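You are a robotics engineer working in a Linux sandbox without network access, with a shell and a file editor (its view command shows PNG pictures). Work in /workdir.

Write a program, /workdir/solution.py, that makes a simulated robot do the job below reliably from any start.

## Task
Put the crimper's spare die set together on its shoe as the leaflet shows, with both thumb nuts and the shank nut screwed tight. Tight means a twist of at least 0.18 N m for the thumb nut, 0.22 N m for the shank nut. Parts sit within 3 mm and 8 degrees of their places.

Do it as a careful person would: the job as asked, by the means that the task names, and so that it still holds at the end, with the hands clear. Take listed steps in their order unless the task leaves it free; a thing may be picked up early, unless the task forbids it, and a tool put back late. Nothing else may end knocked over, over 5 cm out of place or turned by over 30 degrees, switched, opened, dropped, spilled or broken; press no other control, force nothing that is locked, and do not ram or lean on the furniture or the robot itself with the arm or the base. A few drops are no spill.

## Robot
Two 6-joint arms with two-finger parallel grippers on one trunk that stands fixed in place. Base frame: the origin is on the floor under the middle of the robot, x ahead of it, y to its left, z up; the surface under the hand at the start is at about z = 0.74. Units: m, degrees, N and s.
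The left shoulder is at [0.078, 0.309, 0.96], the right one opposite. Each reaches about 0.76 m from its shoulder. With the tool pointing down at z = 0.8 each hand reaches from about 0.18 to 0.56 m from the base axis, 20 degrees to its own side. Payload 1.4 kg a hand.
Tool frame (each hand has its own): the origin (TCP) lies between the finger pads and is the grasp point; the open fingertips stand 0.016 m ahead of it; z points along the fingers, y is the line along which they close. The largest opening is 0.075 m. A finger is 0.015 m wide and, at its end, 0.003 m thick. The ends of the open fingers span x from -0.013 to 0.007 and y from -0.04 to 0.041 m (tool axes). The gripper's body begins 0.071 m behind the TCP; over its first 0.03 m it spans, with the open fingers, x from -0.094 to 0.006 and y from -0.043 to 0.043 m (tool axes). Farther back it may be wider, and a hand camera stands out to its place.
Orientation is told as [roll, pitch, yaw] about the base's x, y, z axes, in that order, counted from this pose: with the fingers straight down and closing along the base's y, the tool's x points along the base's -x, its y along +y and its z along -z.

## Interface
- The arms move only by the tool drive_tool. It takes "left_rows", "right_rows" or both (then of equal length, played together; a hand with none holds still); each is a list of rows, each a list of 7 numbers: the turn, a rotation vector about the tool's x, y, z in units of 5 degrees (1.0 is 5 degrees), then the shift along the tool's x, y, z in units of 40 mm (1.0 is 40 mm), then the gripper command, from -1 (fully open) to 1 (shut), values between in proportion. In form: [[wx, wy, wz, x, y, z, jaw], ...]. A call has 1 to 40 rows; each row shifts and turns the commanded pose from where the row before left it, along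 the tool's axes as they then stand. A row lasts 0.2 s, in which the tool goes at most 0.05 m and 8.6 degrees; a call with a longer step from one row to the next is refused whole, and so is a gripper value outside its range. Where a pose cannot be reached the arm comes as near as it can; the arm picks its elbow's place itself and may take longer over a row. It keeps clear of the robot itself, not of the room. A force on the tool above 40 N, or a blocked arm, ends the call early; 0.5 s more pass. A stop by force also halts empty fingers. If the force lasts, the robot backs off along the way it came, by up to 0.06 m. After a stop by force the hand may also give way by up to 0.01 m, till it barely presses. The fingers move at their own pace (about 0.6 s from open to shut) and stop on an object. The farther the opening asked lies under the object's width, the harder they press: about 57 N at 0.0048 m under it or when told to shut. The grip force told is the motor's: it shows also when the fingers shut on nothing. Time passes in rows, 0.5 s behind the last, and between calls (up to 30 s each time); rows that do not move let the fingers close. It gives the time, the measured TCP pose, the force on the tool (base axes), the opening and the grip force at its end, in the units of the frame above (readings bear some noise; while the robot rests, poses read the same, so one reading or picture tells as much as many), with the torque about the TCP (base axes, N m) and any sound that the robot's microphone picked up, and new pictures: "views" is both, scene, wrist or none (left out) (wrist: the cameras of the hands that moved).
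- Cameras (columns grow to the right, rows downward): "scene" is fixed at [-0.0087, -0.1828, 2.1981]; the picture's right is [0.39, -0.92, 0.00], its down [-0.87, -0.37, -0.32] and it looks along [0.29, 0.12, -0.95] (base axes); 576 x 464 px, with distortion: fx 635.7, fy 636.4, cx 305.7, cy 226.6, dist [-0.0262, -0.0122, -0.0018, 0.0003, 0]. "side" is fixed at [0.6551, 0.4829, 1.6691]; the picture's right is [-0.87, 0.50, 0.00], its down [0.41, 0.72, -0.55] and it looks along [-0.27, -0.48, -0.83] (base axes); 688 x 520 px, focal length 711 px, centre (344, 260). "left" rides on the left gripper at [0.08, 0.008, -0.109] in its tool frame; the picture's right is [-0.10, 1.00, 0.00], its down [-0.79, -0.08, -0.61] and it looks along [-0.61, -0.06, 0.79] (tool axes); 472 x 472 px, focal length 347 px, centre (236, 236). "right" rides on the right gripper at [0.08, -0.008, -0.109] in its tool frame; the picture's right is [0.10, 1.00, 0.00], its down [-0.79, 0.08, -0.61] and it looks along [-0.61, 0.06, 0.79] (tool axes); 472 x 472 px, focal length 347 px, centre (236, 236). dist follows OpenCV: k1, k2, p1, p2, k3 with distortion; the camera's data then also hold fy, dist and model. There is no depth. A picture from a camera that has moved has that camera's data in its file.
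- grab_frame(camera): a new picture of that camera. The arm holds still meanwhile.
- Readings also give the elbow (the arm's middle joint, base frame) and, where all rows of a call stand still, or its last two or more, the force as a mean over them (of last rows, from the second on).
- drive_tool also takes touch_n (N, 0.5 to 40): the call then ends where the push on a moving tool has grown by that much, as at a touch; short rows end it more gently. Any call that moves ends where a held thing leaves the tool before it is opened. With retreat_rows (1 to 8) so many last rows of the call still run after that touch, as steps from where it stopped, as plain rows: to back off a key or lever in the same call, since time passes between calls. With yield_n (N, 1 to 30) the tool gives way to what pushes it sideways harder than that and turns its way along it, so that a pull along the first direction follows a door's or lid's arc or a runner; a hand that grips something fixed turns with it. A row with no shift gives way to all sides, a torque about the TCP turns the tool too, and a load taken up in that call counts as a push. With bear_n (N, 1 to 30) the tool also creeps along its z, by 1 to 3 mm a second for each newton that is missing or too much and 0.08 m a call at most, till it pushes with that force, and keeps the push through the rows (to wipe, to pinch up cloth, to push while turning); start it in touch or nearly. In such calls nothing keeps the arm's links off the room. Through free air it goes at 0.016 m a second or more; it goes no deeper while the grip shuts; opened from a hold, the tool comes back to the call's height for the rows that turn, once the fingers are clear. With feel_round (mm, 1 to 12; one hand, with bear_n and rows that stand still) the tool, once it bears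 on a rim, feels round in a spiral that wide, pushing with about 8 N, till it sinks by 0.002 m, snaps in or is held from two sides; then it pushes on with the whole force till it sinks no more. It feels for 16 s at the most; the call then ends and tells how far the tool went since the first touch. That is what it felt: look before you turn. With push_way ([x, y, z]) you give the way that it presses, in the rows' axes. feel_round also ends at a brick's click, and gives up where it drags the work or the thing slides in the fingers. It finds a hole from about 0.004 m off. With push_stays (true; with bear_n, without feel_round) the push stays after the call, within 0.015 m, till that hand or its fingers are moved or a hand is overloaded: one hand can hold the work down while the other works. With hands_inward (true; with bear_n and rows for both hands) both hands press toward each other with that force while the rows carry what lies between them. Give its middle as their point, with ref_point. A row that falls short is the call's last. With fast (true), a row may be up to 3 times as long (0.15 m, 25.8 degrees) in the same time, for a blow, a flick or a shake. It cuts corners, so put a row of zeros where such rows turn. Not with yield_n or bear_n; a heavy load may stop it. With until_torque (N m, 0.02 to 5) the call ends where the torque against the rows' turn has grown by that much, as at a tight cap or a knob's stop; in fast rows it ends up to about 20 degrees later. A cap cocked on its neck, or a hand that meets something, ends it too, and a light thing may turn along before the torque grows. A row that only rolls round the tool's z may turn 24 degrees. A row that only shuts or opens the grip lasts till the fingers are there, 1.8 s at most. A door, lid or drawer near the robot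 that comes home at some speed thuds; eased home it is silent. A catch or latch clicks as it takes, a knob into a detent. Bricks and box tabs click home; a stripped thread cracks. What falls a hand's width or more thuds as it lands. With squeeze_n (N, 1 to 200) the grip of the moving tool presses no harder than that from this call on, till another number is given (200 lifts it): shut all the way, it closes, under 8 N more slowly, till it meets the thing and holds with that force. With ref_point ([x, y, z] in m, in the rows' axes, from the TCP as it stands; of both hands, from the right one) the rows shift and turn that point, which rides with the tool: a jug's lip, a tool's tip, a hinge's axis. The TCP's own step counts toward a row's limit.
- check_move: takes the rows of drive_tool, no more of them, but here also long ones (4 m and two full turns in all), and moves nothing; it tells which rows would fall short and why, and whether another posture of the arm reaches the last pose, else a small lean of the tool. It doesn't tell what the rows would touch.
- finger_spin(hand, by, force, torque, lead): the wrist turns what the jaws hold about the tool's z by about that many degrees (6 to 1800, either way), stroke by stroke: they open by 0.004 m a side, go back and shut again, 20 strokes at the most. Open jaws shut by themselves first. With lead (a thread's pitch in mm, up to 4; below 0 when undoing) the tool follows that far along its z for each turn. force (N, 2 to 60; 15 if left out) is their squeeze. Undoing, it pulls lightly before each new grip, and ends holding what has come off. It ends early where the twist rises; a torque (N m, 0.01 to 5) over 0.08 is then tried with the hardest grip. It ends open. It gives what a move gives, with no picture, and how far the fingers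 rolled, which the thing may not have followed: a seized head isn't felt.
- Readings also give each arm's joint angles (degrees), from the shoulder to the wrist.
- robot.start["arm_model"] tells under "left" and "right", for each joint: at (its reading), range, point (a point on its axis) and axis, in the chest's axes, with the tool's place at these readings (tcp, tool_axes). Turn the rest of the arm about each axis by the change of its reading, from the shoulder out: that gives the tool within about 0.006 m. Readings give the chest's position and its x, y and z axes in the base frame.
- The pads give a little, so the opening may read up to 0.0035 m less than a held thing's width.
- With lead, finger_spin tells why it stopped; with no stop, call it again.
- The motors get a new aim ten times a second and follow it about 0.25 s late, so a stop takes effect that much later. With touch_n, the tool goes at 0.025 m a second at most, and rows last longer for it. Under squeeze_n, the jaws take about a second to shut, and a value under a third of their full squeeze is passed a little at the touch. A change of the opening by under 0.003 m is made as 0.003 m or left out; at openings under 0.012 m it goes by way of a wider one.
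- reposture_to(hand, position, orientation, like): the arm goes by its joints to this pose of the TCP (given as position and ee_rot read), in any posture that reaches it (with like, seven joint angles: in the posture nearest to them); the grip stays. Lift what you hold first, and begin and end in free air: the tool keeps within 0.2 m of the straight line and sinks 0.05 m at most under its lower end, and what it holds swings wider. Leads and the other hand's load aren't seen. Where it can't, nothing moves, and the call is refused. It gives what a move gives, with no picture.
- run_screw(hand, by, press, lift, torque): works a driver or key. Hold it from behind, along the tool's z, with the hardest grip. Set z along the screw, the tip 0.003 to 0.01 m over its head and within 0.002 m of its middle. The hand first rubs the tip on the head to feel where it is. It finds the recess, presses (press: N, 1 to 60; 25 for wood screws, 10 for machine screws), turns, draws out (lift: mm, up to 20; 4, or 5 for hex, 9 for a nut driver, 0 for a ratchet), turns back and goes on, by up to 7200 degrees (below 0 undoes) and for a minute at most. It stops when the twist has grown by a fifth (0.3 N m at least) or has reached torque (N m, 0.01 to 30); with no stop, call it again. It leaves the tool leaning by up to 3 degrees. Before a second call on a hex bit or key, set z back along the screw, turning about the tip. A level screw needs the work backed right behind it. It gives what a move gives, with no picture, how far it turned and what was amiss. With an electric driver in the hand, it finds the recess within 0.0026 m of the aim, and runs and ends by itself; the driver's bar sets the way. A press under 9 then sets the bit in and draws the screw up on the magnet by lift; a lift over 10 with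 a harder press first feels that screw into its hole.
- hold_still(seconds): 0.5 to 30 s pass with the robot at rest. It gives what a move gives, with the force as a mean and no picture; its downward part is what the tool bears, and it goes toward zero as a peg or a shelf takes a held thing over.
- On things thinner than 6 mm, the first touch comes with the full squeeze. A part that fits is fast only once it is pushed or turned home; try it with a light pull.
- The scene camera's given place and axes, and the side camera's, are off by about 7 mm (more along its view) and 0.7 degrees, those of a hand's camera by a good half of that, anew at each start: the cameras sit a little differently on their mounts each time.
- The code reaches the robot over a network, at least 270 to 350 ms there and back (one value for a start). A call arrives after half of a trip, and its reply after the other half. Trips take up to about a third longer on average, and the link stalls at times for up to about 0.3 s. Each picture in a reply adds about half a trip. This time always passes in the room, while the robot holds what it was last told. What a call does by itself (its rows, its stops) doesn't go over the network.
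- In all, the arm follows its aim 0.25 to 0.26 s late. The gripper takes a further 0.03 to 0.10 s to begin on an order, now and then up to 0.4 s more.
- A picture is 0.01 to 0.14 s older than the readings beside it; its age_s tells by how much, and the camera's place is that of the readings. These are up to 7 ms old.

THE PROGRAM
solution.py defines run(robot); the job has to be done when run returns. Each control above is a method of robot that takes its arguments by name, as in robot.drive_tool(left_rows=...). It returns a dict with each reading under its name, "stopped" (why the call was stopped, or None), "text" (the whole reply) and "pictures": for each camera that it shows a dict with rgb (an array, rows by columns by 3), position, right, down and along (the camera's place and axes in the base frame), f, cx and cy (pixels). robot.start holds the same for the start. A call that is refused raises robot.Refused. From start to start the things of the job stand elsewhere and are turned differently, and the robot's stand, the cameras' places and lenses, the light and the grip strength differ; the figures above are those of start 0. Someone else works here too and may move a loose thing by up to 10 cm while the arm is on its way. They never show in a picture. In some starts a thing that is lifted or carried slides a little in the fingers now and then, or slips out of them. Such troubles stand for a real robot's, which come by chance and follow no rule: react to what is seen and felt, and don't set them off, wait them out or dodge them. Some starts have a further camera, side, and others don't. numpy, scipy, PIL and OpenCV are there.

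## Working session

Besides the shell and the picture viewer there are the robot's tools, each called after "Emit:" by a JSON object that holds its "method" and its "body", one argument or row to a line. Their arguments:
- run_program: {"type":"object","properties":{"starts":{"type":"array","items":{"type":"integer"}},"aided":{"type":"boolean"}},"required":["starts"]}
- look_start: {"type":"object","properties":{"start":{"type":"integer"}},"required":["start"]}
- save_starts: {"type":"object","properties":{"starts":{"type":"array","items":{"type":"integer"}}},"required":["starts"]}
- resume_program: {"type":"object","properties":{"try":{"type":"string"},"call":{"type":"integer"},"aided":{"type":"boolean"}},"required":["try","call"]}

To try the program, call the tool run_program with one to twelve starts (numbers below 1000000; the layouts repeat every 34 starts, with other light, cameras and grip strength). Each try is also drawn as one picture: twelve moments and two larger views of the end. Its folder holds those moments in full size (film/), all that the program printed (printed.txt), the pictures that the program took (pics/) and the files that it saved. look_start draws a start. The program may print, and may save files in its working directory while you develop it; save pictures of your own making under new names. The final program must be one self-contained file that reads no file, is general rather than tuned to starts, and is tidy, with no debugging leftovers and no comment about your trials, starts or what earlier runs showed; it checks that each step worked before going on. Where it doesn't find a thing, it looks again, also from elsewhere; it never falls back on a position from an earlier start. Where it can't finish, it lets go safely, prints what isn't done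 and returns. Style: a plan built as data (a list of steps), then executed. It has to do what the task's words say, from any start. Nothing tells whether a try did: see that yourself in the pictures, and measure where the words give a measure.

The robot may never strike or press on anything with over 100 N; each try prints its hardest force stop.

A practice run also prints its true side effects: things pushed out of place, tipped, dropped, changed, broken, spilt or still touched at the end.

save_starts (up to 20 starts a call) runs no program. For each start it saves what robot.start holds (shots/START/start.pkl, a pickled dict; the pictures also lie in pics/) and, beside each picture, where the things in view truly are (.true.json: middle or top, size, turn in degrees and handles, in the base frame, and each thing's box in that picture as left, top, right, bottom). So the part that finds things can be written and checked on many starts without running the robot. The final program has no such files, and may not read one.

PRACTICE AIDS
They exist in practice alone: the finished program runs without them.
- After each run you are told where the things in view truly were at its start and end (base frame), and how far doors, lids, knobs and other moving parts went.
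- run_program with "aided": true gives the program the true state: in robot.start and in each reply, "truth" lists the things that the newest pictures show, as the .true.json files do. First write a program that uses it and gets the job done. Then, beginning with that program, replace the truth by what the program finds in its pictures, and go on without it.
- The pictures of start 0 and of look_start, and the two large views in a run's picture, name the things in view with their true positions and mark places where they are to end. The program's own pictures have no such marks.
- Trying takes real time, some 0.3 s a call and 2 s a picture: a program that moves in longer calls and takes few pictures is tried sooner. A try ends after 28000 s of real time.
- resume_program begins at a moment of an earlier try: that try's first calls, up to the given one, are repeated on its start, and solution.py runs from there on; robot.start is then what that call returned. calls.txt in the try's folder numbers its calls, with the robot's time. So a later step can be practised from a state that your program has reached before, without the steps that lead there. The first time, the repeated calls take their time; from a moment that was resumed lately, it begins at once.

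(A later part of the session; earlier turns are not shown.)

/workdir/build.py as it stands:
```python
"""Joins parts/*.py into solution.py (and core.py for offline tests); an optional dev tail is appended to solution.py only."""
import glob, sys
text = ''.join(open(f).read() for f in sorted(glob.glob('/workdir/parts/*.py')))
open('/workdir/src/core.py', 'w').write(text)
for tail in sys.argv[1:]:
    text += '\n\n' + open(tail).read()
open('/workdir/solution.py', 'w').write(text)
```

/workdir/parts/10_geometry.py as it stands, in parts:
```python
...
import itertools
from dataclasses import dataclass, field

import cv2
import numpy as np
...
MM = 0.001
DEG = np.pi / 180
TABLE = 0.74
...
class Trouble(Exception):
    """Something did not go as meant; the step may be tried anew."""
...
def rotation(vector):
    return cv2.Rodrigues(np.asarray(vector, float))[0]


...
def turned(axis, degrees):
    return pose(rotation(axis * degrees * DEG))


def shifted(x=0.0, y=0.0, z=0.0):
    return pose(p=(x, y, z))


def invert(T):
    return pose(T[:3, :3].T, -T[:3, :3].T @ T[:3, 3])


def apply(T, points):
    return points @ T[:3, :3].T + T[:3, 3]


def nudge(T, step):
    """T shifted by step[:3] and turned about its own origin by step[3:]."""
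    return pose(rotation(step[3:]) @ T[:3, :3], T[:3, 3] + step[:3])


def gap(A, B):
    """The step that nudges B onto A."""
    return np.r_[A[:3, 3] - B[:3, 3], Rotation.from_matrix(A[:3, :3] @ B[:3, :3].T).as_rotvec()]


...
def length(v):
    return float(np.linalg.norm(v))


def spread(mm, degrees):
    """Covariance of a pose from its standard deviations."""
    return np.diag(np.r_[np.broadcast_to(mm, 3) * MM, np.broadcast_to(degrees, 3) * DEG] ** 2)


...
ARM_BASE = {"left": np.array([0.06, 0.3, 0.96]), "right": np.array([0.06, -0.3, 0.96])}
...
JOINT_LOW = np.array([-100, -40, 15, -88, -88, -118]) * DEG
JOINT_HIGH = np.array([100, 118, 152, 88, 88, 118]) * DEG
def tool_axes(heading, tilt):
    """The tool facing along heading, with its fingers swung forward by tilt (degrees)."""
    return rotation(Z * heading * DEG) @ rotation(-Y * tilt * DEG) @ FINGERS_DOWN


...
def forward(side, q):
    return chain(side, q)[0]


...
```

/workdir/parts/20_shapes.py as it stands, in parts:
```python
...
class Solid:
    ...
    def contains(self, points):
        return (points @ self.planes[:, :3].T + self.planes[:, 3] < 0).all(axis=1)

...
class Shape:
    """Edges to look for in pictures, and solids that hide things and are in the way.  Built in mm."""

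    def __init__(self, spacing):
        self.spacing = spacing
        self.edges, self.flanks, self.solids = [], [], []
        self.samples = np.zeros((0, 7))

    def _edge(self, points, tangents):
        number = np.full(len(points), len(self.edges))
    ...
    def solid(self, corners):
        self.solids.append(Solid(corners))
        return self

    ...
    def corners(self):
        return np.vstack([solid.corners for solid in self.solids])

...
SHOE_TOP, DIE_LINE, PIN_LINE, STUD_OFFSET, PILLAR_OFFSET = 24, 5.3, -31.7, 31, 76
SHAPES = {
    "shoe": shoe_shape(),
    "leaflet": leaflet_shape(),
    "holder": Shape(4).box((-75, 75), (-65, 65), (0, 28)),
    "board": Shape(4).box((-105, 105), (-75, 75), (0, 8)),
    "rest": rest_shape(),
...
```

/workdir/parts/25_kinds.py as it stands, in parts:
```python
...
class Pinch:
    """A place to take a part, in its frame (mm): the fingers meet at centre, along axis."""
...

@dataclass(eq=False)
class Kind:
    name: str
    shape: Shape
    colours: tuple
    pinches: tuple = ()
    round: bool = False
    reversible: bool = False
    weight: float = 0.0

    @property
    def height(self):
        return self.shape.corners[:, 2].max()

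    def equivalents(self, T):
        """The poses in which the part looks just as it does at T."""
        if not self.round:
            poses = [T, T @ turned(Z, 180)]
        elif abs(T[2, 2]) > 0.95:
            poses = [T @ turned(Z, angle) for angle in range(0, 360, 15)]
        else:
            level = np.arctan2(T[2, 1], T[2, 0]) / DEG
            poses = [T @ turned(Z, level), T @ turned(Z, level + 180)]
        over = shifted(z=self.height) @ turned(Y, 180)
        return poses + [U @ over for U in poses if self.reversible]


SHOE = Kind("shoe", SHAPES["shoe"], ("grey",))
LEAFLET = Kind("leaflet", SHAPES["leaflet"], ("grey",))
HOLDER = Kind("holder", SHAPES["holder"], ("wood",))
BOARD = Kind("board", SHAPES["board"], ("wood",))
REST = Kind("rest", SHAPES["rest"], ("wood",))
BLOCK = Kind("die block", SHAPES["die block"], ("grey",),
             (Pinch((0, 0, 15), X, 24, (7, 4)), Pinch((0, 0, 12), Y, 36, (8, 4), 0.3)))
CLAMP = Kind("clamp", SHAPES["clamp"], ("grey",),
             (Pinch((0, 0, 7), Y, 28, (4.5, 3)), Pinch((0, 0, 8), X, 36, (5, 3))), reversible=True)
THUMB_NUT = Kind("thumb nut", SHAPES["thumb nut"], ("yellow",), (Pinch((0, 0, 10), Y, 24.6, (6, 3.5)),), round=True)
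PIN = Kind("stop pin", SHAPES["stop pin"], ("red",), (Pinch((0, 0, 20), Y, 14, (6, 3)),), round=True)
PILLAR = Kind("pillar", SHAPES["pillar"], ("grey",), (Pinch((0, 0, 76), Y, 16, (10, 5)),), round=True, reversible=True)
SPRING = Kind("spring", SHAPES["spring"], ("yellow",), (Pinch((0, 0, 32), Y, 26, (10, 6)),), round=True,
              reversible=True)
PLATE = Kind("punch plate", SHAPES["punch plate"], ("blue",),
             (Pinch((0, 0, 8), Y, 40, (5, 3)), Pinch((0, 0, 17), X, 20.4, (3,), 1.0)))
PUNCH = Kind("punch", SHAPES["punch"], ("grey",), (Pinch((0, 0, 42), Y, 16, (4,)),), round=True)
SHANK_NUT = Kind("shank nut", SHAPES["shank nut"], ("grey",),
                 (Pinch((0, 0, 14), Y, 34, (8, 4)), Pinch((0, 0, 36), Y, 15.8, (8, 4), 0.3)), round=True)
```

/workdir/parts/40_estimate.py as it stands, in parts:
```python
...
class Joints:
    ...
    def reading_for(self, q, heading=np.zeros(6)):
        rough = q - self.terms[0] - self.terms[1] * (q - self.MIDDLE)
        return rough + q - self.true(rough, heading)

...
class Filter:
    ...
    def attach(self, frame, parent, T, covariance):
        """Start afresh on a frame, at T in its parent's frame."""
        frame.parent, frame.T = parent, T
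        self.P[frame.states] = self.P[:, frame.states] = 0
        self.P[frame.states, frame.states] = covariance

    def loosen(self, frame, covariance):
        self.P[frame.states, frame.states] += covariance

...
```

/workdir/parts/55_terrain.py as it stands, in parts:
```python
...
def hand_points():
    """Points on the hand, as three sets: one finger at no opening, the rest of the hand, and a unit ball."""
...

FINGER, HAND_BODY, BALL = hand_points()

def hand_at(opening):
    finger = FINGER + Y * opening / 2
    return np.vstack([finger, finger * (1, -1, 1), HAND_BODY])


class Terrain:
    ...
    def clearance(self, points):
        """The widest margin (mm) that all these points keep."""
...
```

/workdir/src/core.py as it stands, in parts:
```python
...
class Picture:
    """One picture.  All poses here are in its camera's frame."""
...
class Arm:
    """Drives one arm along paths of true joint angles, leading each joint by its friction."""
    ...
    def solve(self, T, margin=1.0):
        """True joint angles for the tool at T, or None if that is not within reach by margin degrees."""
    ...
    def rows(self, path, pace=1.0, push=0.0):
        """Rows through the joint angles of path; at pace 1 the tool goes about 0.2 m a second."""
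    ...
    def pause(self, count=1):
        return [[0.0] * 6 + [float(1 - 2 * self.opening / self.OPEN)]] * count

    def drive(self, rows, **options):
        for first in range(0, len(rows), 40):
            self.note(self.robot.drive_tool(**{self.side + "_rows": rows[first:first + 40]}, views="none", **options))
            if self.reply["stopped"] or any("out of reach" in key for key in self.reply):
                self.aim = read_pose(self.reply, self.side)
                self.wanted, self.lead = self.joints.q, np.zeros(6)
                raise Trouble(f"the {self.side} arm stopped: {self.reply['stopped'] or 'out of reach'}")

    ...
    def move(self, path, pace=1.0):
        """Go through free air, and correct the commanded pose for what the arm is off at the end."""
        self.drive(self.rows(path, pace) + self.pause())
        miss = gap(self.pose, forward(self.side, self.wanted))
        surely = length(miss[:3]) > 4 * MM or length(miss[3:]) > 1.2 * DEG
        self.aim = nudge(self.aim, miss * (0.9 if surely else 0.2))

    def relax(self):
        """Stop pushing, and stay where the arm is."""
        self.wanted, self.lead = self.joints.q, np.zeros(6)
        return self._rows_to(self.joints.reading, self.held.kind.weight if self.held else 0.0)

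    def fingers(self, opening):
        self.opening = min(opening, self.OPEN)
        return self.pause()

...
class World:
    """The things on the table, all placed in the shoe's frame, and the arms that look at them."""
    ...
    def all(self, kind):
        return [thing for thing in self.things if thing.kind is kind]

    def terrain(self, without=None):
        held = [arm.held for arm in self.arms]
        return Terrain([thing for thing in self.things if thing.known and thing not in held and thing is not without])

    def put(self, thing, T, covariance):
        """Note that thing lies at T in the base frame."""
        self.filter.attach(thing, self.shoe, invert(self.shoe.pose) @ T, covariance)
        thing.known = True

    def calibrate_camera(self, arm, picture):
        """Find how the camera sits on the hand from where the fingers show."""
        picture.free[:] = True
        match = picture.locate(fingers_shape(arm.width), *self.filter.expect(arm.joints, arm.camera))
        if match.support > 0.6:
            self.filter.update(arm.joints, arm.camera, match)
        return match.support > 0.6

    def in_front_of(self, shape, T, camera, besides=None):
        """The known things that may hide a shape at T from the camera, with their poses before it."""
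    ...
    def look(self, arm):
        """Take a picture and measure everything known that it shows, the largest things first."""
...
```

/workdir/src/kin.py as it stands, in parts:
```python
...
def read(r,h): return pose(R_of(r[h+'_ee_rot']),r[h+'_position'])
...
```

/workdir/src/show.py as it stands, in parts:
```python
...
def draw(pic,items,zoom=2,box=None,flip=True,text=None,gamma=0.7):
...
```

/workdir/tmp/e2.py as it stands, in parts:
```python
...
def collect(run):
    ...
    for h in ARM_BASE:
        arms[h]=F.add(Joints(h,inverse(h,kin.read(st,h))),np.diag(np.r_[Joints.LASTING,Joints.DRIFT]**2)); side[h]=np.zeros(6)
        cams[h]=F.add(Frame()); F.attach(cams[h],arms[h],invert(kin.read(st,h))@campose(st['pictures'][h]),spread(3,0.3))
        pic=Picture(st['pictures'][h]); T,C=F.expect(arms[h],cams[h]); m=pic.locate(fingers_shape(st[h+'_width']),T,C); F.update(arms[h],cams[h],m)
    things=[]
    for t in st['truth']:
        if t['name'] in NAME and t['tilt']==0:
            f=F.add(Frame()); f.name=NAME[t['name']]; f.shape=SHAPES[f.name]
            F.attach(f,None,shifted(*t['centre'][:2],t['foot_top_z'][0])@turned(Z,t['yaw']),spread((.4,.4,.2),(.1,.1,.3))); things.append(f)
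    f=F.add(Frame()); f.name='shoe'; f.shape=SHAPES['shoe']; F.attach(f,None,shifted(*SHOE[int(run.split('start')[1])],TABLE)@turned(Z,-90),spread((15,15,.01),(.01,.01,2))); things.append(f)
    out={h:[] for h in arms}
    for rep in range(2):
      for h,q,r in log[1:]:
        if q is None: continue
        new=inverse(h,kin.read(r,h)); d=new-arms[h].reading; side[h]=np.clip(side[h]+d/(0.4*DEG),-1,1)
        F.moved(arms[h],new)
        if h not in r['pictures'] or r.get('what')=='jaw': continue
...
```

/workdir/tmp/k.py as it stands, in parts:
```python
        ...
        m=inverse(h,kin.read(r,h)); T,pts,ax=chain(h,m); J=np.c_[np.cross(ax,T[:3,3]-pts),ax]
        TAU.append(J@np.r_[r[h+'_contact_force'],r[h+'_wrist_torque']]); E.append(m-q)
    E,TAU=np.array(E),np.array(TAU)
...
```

```bash
cd /workdir/parts && python - <<'E'
s=open('25_kinds.py').read()
s=s.replace('''@dataclass(eq=False)
class Kind:''','''@dataclass(eq=False)
class Grip:
    """The tool's pose in a part's frame."""
    T: np.ndarray
    pinch: Pinch
    cost: float


@dataclass(eq=False)
class Kind:''')
s=s.replace('''    weight: float = 0.0

    @property
    def height(self):
        return self.shape.corners[:, 2].max()
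''','''    weight: float = 0.0
    topples: tuple = ()

    @property
    def height(self):
        return self.shape.corners[:, 2].max()

    @cached_property
    def rests(self):
        """The poses in which the part lies on a level surface, its middle over the origin; upright first."""
        poses = []
        for axis, angle in ((Y, 0), *self.topples):
            T = turned(axis, angle) @ shifted(z=-self.height / 2)
            poses.append(shifted(z=-apply(T, self.shape.corners)[:, 2].min()) @ T)
        return poses

    @cached_property
    def grips(self):
        grips = []
        for pinch, angle, aside in itertools.product(self.pinches, range(0, 360, 10), (0, 4)):
            along = rotation(pinch.axis * angle * DEG) @ -Z
            R = np.c_[np.cross(pinch.axis, along), pinch.axis, along]
            for rank, depth in enumerate(pinch.depths):
                T = pose(R, (pinch.centre - R @ (aside, 0, FINGERTIP - depth)) * MM)
                hand = apply(T, hand_at((pinch.width + 1.5) * MM))
                if not any(solid.contains(hand).any() for solid in self.shape.solids):
                    grips.append(Grip(T, pinch, pinch.cost + 0.5 * rank + 0.08 * aside))
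        return grips
''')
a=s.index('BLOCK = Kind')
s=s[:a]+'''BLOCK = Kind("die block", SHAPES["die block"], ("grey",),
             (Pinch((0, 0, 16), X, 24, (6, 3)), Pinch((0, 0, 12), Y, 36, (6, 3), 0.3)),
             topples=((X, 90), (Y, 180), (Y, 114)))
CLAMP = Kind("clamp", SHAPES["clamp"], ("grey",),
             (Pinch((0, 0, 7), Y, 28, (3.5, 2)), Pinch((0, 0, 7), X, 36, (3.5, 2))),
             reversible=True, topples=((X, 90), (Y, 90)))
THUMB_NUT = Kind("thumb nut", SHAPES["thumb nut"], ("yellow",), (Pinch((0, 0, 10), Y, 24.6, (5, 3)),),
                 round=True, topples=((Y, 180), (Y, 90)))
PIN = Kind("stop pin", SHAPES["stop pin"], ("red",), (Pinch((0, 0, 21), Y, 14, (5, 3)),),
           round=True, topples=((Y, 90), (Y, 77), (Y, 180)))
PILLAR = Kind("pillar", SHAPES["pillar"], ("grey",), (Pinch((0, 0, 78), Y, 16, (10, 4)),),
              round=True, reversible=True, topples=((Y, 90),))
SPRING = Kind("spring", SHAPES["spring"], ("yellow",), (Pinch((0, 0, 33), Y, 26, (10, 6)),),
              round=True, reversible=True, topples=((Y, 90),))
PLATE = Kind("punch plate", SHAPES["punch plate"], ("blue",),
             (Pinch((0, 0, 8), Y, 40, (4.5, 3)), Pinch((0, 0, 17.5), X, 20.4, (4, 3), 1.0)))
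PUNCH = Kind("punch", SHAPES["punch"], ("grey",), (Pinch((0, 0, 42), Y, 16, (5, 3)),),
             round=True, topples=((Y, 82), (Y, 180)))
SHANK_NUT = Kind("shank nut", SHAPES["shank nut"], ("grey",),
                 (Pinch((0, 0, 14), Y, 34, (8, 4)), Pinch((0, 0, 36), Y, 15.8, (7, 4), 0.3)),
                 round=True, topples=((Y, 91), (Y, 114), (Y, 180)))
'''
open('25_kinds.py','w').write(s)
s=open('10_geometry.py').read().replace('from dataclasses import dataclass, field\n','from dataclasses import dataclass, field\nfrom functools import cached_property\n')
open('10_geometry.py','w').write(s)
s=open('55_terrain.py').read().replace('FINGER, HAND_BODY, BALL = hand_points()','FINGERTIP = 16\nFINGER, HAND_BODY, BALL = hand_points()')
open('55_terrain.py','w').write(s)
E
cat > 70_planner.py <<'E'


# ------------------------------------------------------------------ planning

@dataclass(eq=False)
class Seat:
    """Where a part belongs: at T in the frame of a thing.  Heights and play are in mm."""
    on: Thing
    T: np.ndarray
    entry: float = 0.0
    drops: tuple = (0,)
    play: float = 2.0

    @property
    def pose(self):
        return self.on.pose @ self.T


@dataclass
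class Hold:
    """One way for an arm to have a part in its fingers at one place."""
    cost: float
    arm: Arm
    grip: Grip
    part: np.ndarray
    opening: float
    drop: float


@dataclass
class Transfer:
    pick: Hold
    place: Hold
    seat: Seat


def raised(T, mm):
    return shifted(z=mm * MM) @ T


class Planner:
    """Finds the cheapest series of picks and placings that takes a part to its seat."""

    CRAMPED = {2: 2.5, 3: 1.2, 5: 0.4, 8: 0.1}
    REGRIP = 3.0
    SPOTS = ((0.34, 0.0), (0.36, -0.22), (0.36, 0.22))

    def __init__(self, world, part):
        self.world, self.part, self.kind = world, part, part.kind
        self.terrain = world.terrain(without=part)

    @staticmethod
    def strain(arm, q):
        """What it costs to work near the end of a joint's range or with a straight elbow."""
        reading = arm.joints.reading_for(q)
        slack = np.minimum(reading - JOINT_LOW, JOINT_HIGH - reading) / DEG
        return (np.maximum(0, 1 - slack / (12, 12, 35, 8, 12, 15)) ** 2).sum() * 4

    def holds(self, T, terrain, gaps, rise, drops=(0,), care=1.0):
        """For each arm and grip, the best way to hold the part at T."""
        tries = {}
        for part, grip in itertools.product(self.kind.equivalents(T), self.kind.grips):
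            tool = part @ grip.T
            tilt = np.arctan2(-tool[2, 0], -tool[2, 2]) / DEG
            if -45 < tilt < 72 and abs(tool[2, 1]) < 0.55:
                for arm in self.world.arms:
                    q = arm.solve(tool, 3)
                    if q is not None:
                        cost = care * ((tilt - 5) / 40) ** 2 + self.strain(arm, q) + 0.1 * q[5] ** 2 + grip.cost / 2
                        tries.setdefault((arm, grip), []).append((cost, part))
        holds = {}
        for (arm, grip), entries in tries.items():
            best = Hold(np.inf, arm, grip, T, 0.0, 0.0)
            for (cost, part), drop in itertools.product(sorted(entries, key=lambda entry: entry[0]), drops):
                cost += 0.1 * drop
                if cost >= best.cost or arm.solve(raised(part @ grip.T, rise)) is None:
                    continue
                q = arm.solve(raised(part @ grip.T, drop))
                for spare in gaps if q is not None else ():
                    opening = (grip.pinch.width + 2 * spare) * MM
                    room = terrain.room(arm.side, q, hand_at(opening))
                    if room and cost + self.CRAMPED.get(room, 0) < best.cost:
                        best = Hold(cost + self.CRAMPED.get(room, 0), arm, grip, part, opening, drop)
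            if best.cost < np.inf:
                holds[arm, grip] = best
        return holds

    def free_seats(self):
        """Poses in which the part could be laid down on free table."""
        shoe = self.world.shoe.pose
        x, y = np.mgrid[shoe[0, 3] - 0.18:shoe[0, 3] + 0.05:0.01, -0.4:0.4:0.01]
        points = np.c_[x.ravel(), y.ravel(), np.full(x.size, TABLE)]
        ring = BALL[BALL[:, 2] == 0]
        crowding = sum(self.terrain.height(points + offset * reach, 32) > TABLE + MM
                       for offset in ring for reach in (0.005, 0.04, 0.07))
        skin = self.kind.shape.skin(8)
        for spot in self.SPOTS:
            place = points[np.argmin(np.linalg.norm(points[:, :2] - spot, axis=1) + 0.02 * crowding)]
            for rest in self.kind.rests:
                alike = self.kind.round and abs(rest[2, 2]) > 0.95
                for yaw in range(0, 1 if alike else 360 if self.kind.round else 180, 30):
                    T = shifted(*place) @ turned(Z, yaw) @ rest
                    if self.terrain.height(apply(T, skin), 12).max() < TABLE + MM:
                        yield Seat(self.world.shoe, invert(shoe) @ T)

    def placings(self, seat, care):
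        return self.holds(seat.pose, self.terrain, (3,), seat.entry + 20, seat.drops, care)

    def first_transfer(self, goal):
        """The first transfer of the best series."""
        last = self.placings(goal, 2.0)
        picks = self.holds(self.part.pose, self.world.terrain(), (9, 5.5, 3.5), 40)
        queue, order, stops = [], itertools.count(), None

        def extend(cost, picks, seat, places, first):
            pairs = [(picks[key].cost + places[key].cost, picks[key], places[key]) for key in picks if key in places]
            if pairs:
                extra, pick, place = min(pairs, key=lambda pair: pair[0])
                heapq.heappush(queue, (cost + extra, next(order), seat, first or Transfer(pick, place, seat)))

        extend(0.0, picks, goal, last, None)
        if queue and queue[0][0] < min(hold.cost for hold in picks.values()) + self.REGRIP + 1:
            return queue[0][3]
        stops = {seat: self.placings(seat, 1.0) for seat in self.free_seats()}
        for seat, places in stops.items():
            extend(self.REGRIP, picks, seat, places, None)
        while queue:
            cost, _, seat, first = heapq.heappop(queue)
            if seat is goal:
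                return first
            if seat in stops:
                picks = stops.pop(seat)
                extend(cost, picks, goal, last, first)
                for other, places in stops.items():
                    extend(cost + self.REGRIP, picks, other, places, first)
        raise Trouble(f"no way to take the {self.kind.name} to its place")
E
cat > 75_routes.py <<'E'


# ------------------------------------------------------------------ getting about

def load_points(arm):
    """The hand as it is now, with what it holds."""
    points = hand_at(max(arm.opening, arm.width))
    return np.vstack([points, apply(arm.held.T, arm.held.shape.skin(8))]) if arm.held else points


def route(arm, terrain, goal, margin=20):
    """Joint angles that lead the arm to goal: straight up out of the things, across, and straight down."""
    points = load_points(arm)

    def room(q):
        return terrain.room(arm.side, q, points)

    def climb(q):
        steps, start = [q], forward(arm.side, q)
        while room(steps[-1]) < margin and len(steps) < 10:
            higher = arm.solve(raised(start, 15 * len(steps)))
            if higher is None:
                break
            steps.append(higher)
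        return steps

    def least_room(a, b):
        return min(room(q) for q in np.linspace(a, b, int(max(abs(b - a)) / (2 * DEG)) + 2))

    up, down = climb(arm.wanted), climb(goal)[::-1]
    a, b = up[-1], down[0]
    needed = min(margin * 0.6, room(a), room(b))
    detours = np.random.default_rng(0).normal(size=(150, 6)) * (12, 15, 15, 15, 0, 0) * DEG
    vias = [a + share * (b - a) + detour - np.array([0, 8, 0, 0, 0, 0]) * DEG
            for share, detour in zip(itertools.cycle((0.2, 0.5, 0.8)), detours)]
    vias = [via for via in vias if arm.solve(forward(arm.side, via)) is not None]
    if least_room(a, b) >= needed:
        return up[1:] + down
    for via in sorted(vias, key=lambda via: length((via - a)[:4]) + length((via - b)[:4])):
        if room(via) >= needed and least_room(a, via) >= needed and least_room(via, b) >= needed:
            return up[1:] + [via] + down
    raise Trouble(f"no free way for the {arm.side} arm")


def viewpoint(world, terrain, target, arms, distances, margin=20, avoid=()):
    """An arm and its joint angles from which its camera sees target well, unlike from the poses in avoid."""
    sight = np.array([-np.sin(19 * DEG), 0, np.cos(19 * DEG)])
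    options = []
    for arm in arms:
        outward = np.arctan2(*(target - ARM_BASE[arm.side])[1::-1]) / DEG
        for turn, tilt, distance in itertools.product(range(-90, 91, 30), range(-15, 46, 10), distances):
            R = tool_axes(outward + turn, tilt)
            T = pose(R, target - R @ (arm.camera.T[:3, 3] + distance * sight))
            q = arm.solve(T, 3)
            if q is not None:
                alike = sum(max(0.0, 1 - length(gap(T, U)[3:]) / (50 * DEG)) for U in avoid)
                cost = (tilt / 35) ** 2 + (turn / 90) ** 2 + 12 * distance + 0.3 * length(q - arm.wanted) + 4 * alike
                options.append((cost, arm, q, apply(T, arm.camera.T[:3, 3])))
    points = hand_at(Arm.OPEN)
    for _, arm, q, eye in sorted(options, key=lambda option: option[0]):
        line = np.linspace(target, eye, 60)
        line = line[np.linalg.norm(line - target, axis=1) > 0.035]
        if terrain.room(arm.side, q, points) >= margin and terrain.clearance(line) >= 3:
            return arm, q
    raise Trouble("no place to look from")
E
cat > 80_worker.py <<'E'


# ------------------------------------------------------------------ handling

class Worker:
    """The moves that the steps are made of."""

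    def __init__(self, robot):
        self.robot, self.world = robot, World(robot)
        self.busy = list(self.world.arms)
        self.margin = 32

    def travel(self, arm, q):
        """Go to q through free air, with the other arm out of the way."""
        for other in self.busy:
            if other is not arm:
                self.park(other)
        self.busy = [arm]
        arm.move(route(arm, self.world.terrain(), q, self.margin))

    def park(self, arm):
        outward = 1 if arm.side == "left" else -1
        q = np.array([outward * 62, 0, 100, 76, 0, 0]) * DEG
        arm.move(route(arm, self.world.terrain(), q, self.margin))

    def view(self, target, arms=None, distances=(0.2, 0.25, 0.31, 0.38), avoid=()):
        arm, q = viewpoint(self.world, self.world.terrain(), target, arms or self.world.arms, distances,
                           self.margin, avoid)
        arm.opening = Arm.OPEN
        self.travel(arm, q)
        return arm, self.world.look(arm)

    @staticmethod
    def upright_path(arm, T, start, end):
        """Joint angles for the tool going straight from start to end mm above T."""
        return [arm.reach(raised(T, height)) for height in np.linspace(start, end, int(abs(end - start) / 12) + 2)[1:]]

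    def settle(self, arm, T):
        """Come down onto T, each joint always arriving from the same side so that its play is the same."""
        swing = np.array([0.5, 0, 0, 0, 0.5, 0.7]) * DEG
        arm.drive(arm.rows([arm.reach(raised(T, 8)) - swing, arm.reach(raised(T, 5)), arm.reach(T)], 0.5) + arm.pause())
        arm.aim = nudge(arm.aim, gap(arm.pose, T))

    def pick(self, part, hold):
        arm, world = hold.arm, self.world
        in_part = invert(part.pose) @ hold.part @ hold.grip.T

        def sight():
            before = part.pose
            world.look(arm)
            if part.match is None or length(gap(part.pose, before)[:3]) > 12 * MM:
                raise Trouble(f"the {part.kind.name} is not where it was")

        arm.opening = hold.opening
        self.travel(arm, arm.reach(raised(part.pose @ in_part, 35)))
        sight()
        spare = (hold.opening / MM - hold.grip.pinch.width) / 2
        for _ in range(3 if spare < 8 else 0):
            self.settle(arm, raised(part.pose @ in_part, 20))
            sight()
            if length(gap(arm.pose, part.pose @ in_part)[:2]) < 1 * MM:
                break
        for _ in range(3):
            arm.move([arm.reach(raised(part.pose @ in_part, 12))])
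            arm.drive(arm.rows([arm.reach(part.pose @ in_part)], 0.4) + arm.pause())
            miss = gap(arm.pose, forward(arm.side, arm.wanted))
            arm.aim = nudge(arm.aim, miss)
            sight()
            if length(gap(arm.pose, part.pose @ in_part)[:3]) < 1.5 * MM:
                break
        part.T = part.T @ invert(part.pose) @ part.pose @ in_part @ invert(hold.grip.T)
        self.grasp(arm, part, hold.grip)
        top = forward(arm.side, arm.wanted)
        arm.move(self.upright_path(arm, top, 0, 35), 0.4)
        self.check_hold(arm)

    def grasp(self, arm, part, grip):
        """Shut the fingers on a part, which squares it up between them."""
        arm.drive(arm.relax() + arm.fingers(0.0) + arm.pause(2))
        if not -4.5 < arm.width / MM - grip.pinch.width < 2:
            raise Trouble(f"the {part.kind.name} is not between the fingers")
        T = invert(arm.pose) @ part.pose
        centre = np.array(grip.pinch.centre) * MM
        across = np.cross(Y, np.cross(T[:3, 2], Y)) if part.kind.round else Y
        now = T[:3, 2] if part.kind.round else T[:3, :3] @ grip.pinch.axis
        R = rotation(np.cross(now, across / length(across))) @ T[:3, :3]
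        T = pose(R, apply(T, centre) * (1, 0, 1) - R @ centre)
        self.world.filter.attach(part, arm.joints, T, spread((0.8, 0.3, 0.8), (1, 2, 1)))
        arm.held, arm.grip = part, grip

    def check_hold(self, arm):
        """Look how the part sits in the fingers."""
        part = arm.held
        if arm.width / MM > arm.grip.pinch.width - 4.5:
            for mm, degrees in ((0.3, 0.7), (3, 6)):
                self.world.filter.loosen(part, spread((mm, 0.05, mm), (degrees / 4, degrees, degrees / 4)))
                self.world.look(arm)
                if part.match:
                    return
        raise Trouble(f"the {part.kind.name} has slipped")

    def release(self, arm, opening):
        part = arm.held
        self.world.put(part, part.pose, spread(1.5, 2))
        arm.held = None
        arm.drive(arm.relax() + arm.fingers(opening) + arm.pause(2))

    def lower(self, seat, hold):
        """Bring the held part over its seat and down into it."""
        arm, part = hold.arm, hold.arm.held
        variant = invert(seat.pose) @ hold.part

        def tool():
            return seat.pose @ variant @ invert(part.T)

        def miss():
            return gap(part.pose, seat.pose @ variant)

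        reach = np.abs(part.shape.corners[:, :2]).max()
        self.travel(arm, arm.reach(raised(tool(), seat.entry + 16)))
        self.check_hold(arm)
        for attempt in range(5):
            self.settle(arm, raised(tool(), seat.entry + 3))
            self.check_hold(arm)
            off = length(miss()[:2]) + (0 if part.kind.round else abs(miss()[5]) * reach)
            print("   align", (miss()[:3] / MM).round(2), (miss()[3:] / DEG).round(2))
            if off < seat.play * MM * (0.6 + 0.15 * attempt):
                break
        T = raised(forward(arm.side, arm.wanted), -seat.entry - 3) @ np.eye(4)
        return T, miss
E
mkdir -p ../dev && cat > ../dev/hooks.py <<'E'
# ---- development hooks (never part of the final program)
import sys, pickle, time
sys.path.insert(0, '/workdir/src')
import show
np.set_printoptions(linewidth=220, suppress=True, precision=2)
TRUE_NAME = {'die block': 'die block', 'die clamp': 'clamp', 'thumb nut': 'thumb nut', 'strip stop pin': 'stop pin', 'guide pillar': 'pillar', 'die spring': 'spring', 'punch plate': 'punch plate', 'curling punch': 'punch', 'shank nut': 'shank nut', 'pin holder': 'holder', 'die parts board': 'board', 'plate rest': 'rest'}
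class Spy:
    def __init__(s, robot):
        s._r = robot; s.start = robot.start; s.Refused = robot.Refused; s.n = 0; s.t = 0
    def __getattr__(s, name):
        f = getattr(s._r, name)
        def call(**kw):
            r = f(**kw); s.n += 1; s.t = r.get('t', s.t)
            odd = {k: v for k, v in r.items() if k not in ('t', 'text', 'pictures', 'truth', 'taken', 'stopped') and not k.endswith(('_position', '_ee_rot', '_contact_force', '_wrist_torque', '_width', '_grip_force', 'joint angles', '_elbow')) and not k.startswith('chest')}
            if r.get('stopped') or odd: print('   !! call', s.n, name, r.get('stopped'), odd)
            return r
        return call
SNAPS = []
def snapshot(world, picture, camera, side):
    back = invert(camera.pose)
    items = [(t.shape, back @ t.pose, (0, 255, 0) if t.match else (255, 0, 255), world.in_front_of(t.shape, back @ t.pose, camera, t)) for t in world.things if t.known]
    im = show.draw(picture, items, 2 if side != 'scene' else 2, flip=side != 'scene', text='%d %s' % (world.robot.n, side))
    cv2.imwrite('ov_%04d.jpg' % world.robot.n, im[..., ::-1], [1, 85])
    SNAPS.append(dict(n=world.robot.n, side=side, camera=camera.pose, mount=camera.T, width=next((a.width for a in world.arms if a.side == side), 0), things=[(t.kind.name, t.known, t.pose, t.match.support if t.match else None) for t in world.things]))
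    pickle.dump(SNAPS, open('snaps.pkl', 'wb'))
_look = World.look
def look_and_draw(self, arm):
    picture = _look(self, arm); snapshot(self, picture, arm.camera, arm.side); return picture
World.look = look_and_draw
E
cat > ../dev/exp1.py <<'E'
def seed(w, robot, shoe_xy):
    world = w.world
    world.filter.attach(world.shoe, None, shifted(*shoe_xy, TABLE) @ turned(Z, -90), spread((10, 10, .01), (.01, .01, 1))); world.shoe.known = True
    free = list(world.things)
    for t in robot.start['truth']:
        th = next((x for x in free if x.kind.name == TRUE_NAME.get(t['name'])), None)
        if th is None or t['tilt'] > 45: continue
        free.remove(th)
        z = t['foot_top_z'][0] if t['tilt'] == 0 else t['centre'][2] - th.kind.height / 2
        world.put(th, shifted(*t['centre'][:2], z) @ turned(Z, t['yaw']), spread((8, 8, .3), (.1, .1, 2)) if t['tilt'] == 0 else spread((8, 8, 3), 8))
    world.put(world.all(LEAFLET)[0], shifted(shoe_xy[0] + 0.14, shoe_xy[1], TABLE) @ turned(Z, -90), spread(1, 1))
def run(robot):
    robot = Spy(robot); w = Worker(robot); world = w.world
    seed(w, robot, (0.43, -0.085))
    for arm in world.arms:
        print('cam', world.calibrate_camera(arm, Picture(robot.start['pictures'][arm.side])))
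    for arm in world.arms:
        seen = []
        for d in (0.33, 0.26, 0.22):
            w.view(world.shoe.pose[:3, 3] + Z * 0.024, [arm], (d, d + .05, d + .1), seen); seen.append(arm.pose)
            print(arm.side, world.shoe.match and world.shoe.match.support, arm.joints.terms[0] / DEG)
    w.margin = 20
    shoe = world.shoe
    def seat(x, y, z, **k): return Seat(shoe, shifted(x * MM, y * MM, z * MM), **k)
    jobs = [(world.all(BLOCK)[0], seat(0, DIE_LINE, 19, entry=5, play=0.65))]
    for k, s in enumerate((-1, 1)): jobs.append((world.all(CLAMP)[k], seat(s * 31, DIE_LINE, 24.3, entry=20, drops=(0, 8, 14), play=0.8)))
    jobs.append((world.all(THUMB_NUT)[0], seat(-31, DIE_LINE, 34, entry=10, drops=(0,), play=0.7)))
    for part, goal in jobs:
        w.view(part.pose[:3, 3] + Z * part.kind.height / 2)
        t = time.process_time(); tr = Planner(world, part).first_transfer(goal); arm = tr.pick.arm
        tool = tr.place.part @ tr.place.grip.T
        print(part.kind.name, 'call', robot.n, 'plan %.1fs' % (time.process_time() - t), arm.side, 'direct' if tr.seat is goal else 'via', round(tr.pick.cost, 2), round(tr.place.cost, 2), 'tilt', np.arctan2(-tool[2, 0], -tool[2, 2]) / DEG, tr.place.grip.pinch.width, tr.pick.opening, tr.place.drop)
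        w.pick(part, tr.pick)
        print('  held', robot.n, arm.width, arm.reply[arm.side + '_grip_force'], gap(part.T, invert(tr.pick.grip.T)) / np.repeat([MM, DEG], 3), 'ctl', gap(arm.pose, forward(arm.side, arm.wanted)) / np.repeat([MM, DEG], 3))
        T, miss = w.lower(goal, tr.place)
        def report(tag):
            m0 = miss(); w.check_hold(arm)
            print('  ', tag, robot.n, m0[:3] / MM, miss() / np.repeat([MM, DEG], 3), arm.reply[arm.side + '_contact_force'], arm.reply[arm.side + '_wrist_torque'], 'qerr', (arm.joints.q - arm.wanted) / DEG)
        h = goal.entry + 3
        for to in sorted({max(goal.entry - 3, 0), tr.place.drop}, reverse=True):
            arm.drive(arm.rows(w.upright_path(arm, T, h, to), 0.25) + arm.pause()); h = to; report('down %d' % to)
        if not tr.place.drop:
            for push in (2, 4, 8) if part.kind is BLOCK else (2,):
                arm.drive(arm.rows([arm.wanted], 1, push) + arm.pause(2)); report('push %d' % push)
        w.release(arm, tr.place.opening)
        world.look(arm)
        arm.move(w.upright_path(arm, forward(arm.side, arm.wanted), 0, 35), 0.5)
        world.filter.loosen(part, spread((1, 1, 5), 3)); world.look(arm)
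        print('  placed', robot.n, part.match and round(part.match.support, 2), miss() / np.repeat([MM, DEG], 3))
E
cd .. && python build.py dev/hooks.py dev/exp1.py && python -c "import solution"
```

```text
(no output)
```

Emit:
{"method": "run_program", "body": {
  "starts": [0],
  "aided": true
}}

```text
start 0: the program crashed; ended at 193 s after 126 calls; force stops 0; side effects: none; picture: runs/007_start0/film.png
truly, at the start (base frame, m): die block middle [0.33, -0.025, 0.751], turned -141.0 degrees; die clamp middle [0.293, -0.155, 0.745], turned 105.0 degrees; guide pillar middle [0.374, 0.202, 0.794], turned -85.0 degrees; die spring middle [0.651, 0.165, 0.762], turned 100.0 degrees; die clamp middle [0.252, -0.231, 0.745], turned -107.0 degrees; guide pillar middle [0.381, 0.112, 0.794], turned -85.0 degrees; die spring middle [0.455, 0.068, 0.762], turned 119.0 degrees; strip stop pin middle [0.434, 0.267, 0.753], turned 73.0 degrees; punch plate middle [0.528, -0.388, 0.763], turned 100.0 degrees; curling punch middle [0.255, -0.007, 0.763], turned -169.0 degrees; thumb nut middle [0.351, -0.1, 0.747], turned -93.0 degrees; thumb nut middle [0.386, -0.542, 0.747], turned 0.0 degrees; shank nut middle [0.254, -0.439, 0.757], turned -132.0 degrees; die parts board middle [0.372, -0.345, 0.744], turned -90.0 degrees; pin holder middle [0.338, 0.154, 0.754], turned -85.0 degrees; plate rest middle [0.529, -0.329, 0.747], turned -86.0 degrees
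truly, at the end (base frame, m): die block middle [0.437, -0.08, 0.769], turned 90.0 degrees; die clamp middle [0.435, -0.052, 0.788], turned 90.0 degrees; guide pillar middle [0.374, 0.202, 0.794], turned -85.0 degrees; die spring middle [0.651, 0.165, 0.762], turned 100.0 degrees; die clamp middle [0.438, -0.111, 0.769], turned -90.0 degrees; guide pillar middle [0.381, 0.112, 0.794], turned -85.0 degrees; die spring middle [0.455, 0.068, 0.762], turned 119.0 degrees; strip stop pin middle [0.434, 0.267, 0.753], turned 73.0 degrees; punch plate middle [0.528, -0.388, 0.763], turned 100.0 degrees; curling punch middle [0.255, -0.007, 0.763], turned -169.0 degrees; thumb nut middle [0.351, -0.1, 0.747], turned -93.0 degrees; thumb nut middle [0.386, -0.542, 0.747], turned 0.0 degrees; shank nut middle [0.254, -0.439, 0.757], turned -132.0 degrees; die parts board middle [0.372, -0.345, 0.744], turned -90.0 degrees; pin holder middle [0.338, 0.154, 0.754], turned -85.0 degrees; plate rest middle [0.529, -0.329, 0.747], turned -86.0 degrees
0.027 56.7 [ 0.1   0.16  0.76 -0.41 -0.61  0.34] ctl [ 0.06  5.4  -8.17  1.44  0.45  0.55]
   !! call 105 drive_tool None {"left joints allow a turn about the tool's z of": [70.0, -160.0]}
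   !! call 107 drive_tool None {"left joints allow a turn about the tool's z of": [70.0, -160.0]}
   align [ 1.32 -1.55 30.62] [-0.56 -0.53 -0.01]
   !! call 109 drive_tool None {"left joints allow a turn about the tool's z of": [70.0, -160.0]}
   align [ 0.66 -1.41 24.39] [-0.72 -0.22 -0.17]
   !! call 111 drive_tool None {"left joints allow a turn about the tool's z of": [70.0, -160.0]}
   align [-0.96  2.36 22.99] [ 0.43  0.1  -0.03]
   !! call 113 drive_tool None {"left joints allow a turn about the tool's z of": [70.0, -160.0]}
   align [-0.3   1.12 20.53] [ 0.24 -0.07  0.04]
   !! call 115 drive_tool None {"left joints allow a turn about the tool's z of": [70.0, -160.0]}
   align [-0.35  0.03 21.56] [-0.11  0.19  0.11]
   !! call 117 drive_tool None {"left joints allow a turn about the tool's z of": [70.0, -160.0]}
   down 17 118 [ 0.75 -0.2  20.63] [ 1.   -0.26 20.73 -0.19 -0.14  0.18] [1.0, 0.2, 0.4] [-0.04, 0.05, 0.04] qerr [ 0.06 -0.25 -0.32  0.32  0.   -0.13]
   !! call 119 drive_tool None {"left joints allow a turn about the tool's z of": [70.0, -160.0]}
   down 8 120 [ 1.62 -1.08 12.65] [ 1.68 -0.81 12.06 -0.06 -0.18  0.24] [-0.5, 0.5, -0.2] [0.02, 0.04, 0.04] qerr [ 0.05 -0.03 -0.82  0.55  0.02 -0.12]
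   !! call 121 drive_tool None {'left_mean force': [-1.41, 1.44, 0.1], 'right_mean force': [0.22, 0.09, -0.53], "left joints allow a turn about the tool's z of": [80.0, -160.0]}
   !! call 123 drive_tool None {"left joints allow a turn about the tool's z of": [80.0, -160.0]}
  placed 124 0.91 [ 1.8   0.45  0.66 -0.51 -0.23 -0.42]
   !! call 125 drive_tool None {"left joints allow a turn about the tool's z of": [90.0, -10.0]}
Traceback (most recent call last):
  File "solution.py", line 1392, in run
    t = time.process_time(); tr = Planner(world, part).first_transfer(goal); arm = tr.pick.arm
                                  ~~~~~~~~~~~~~~~~~~~~~~~~~~~~~~~~~~~^^^^^^
  File "solution.py", line 1134, in first_transfer
    raise Trouble(f"no way to take the {self.kind.name} to its place")
<run_path>.Trouble: no way to take the thumb nut to its place
```

```bash
cd /workdir; ls; wc -l parts/*.py dev/*.py
```

```text
build.py
dev
parts
pics
runs
shots
solution.py
src
start0
tmp
  130 parts/10_geometry.py
  185 parts/20_shapes.py
   98 parts/25_kinds.py
  167 parts/30_pictures.py
  132 parts/40_estimate.py
  116 parts/50_arm.py
   84 parts/55_terrain.py
   86 parts/60_world.py
  136 parts/70_planner.py
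   65 parts/75_routes.py
  130 parts/80_worker.py
   49 dev/exp1.py
   29 dev/hooks.py
 1407 total
```

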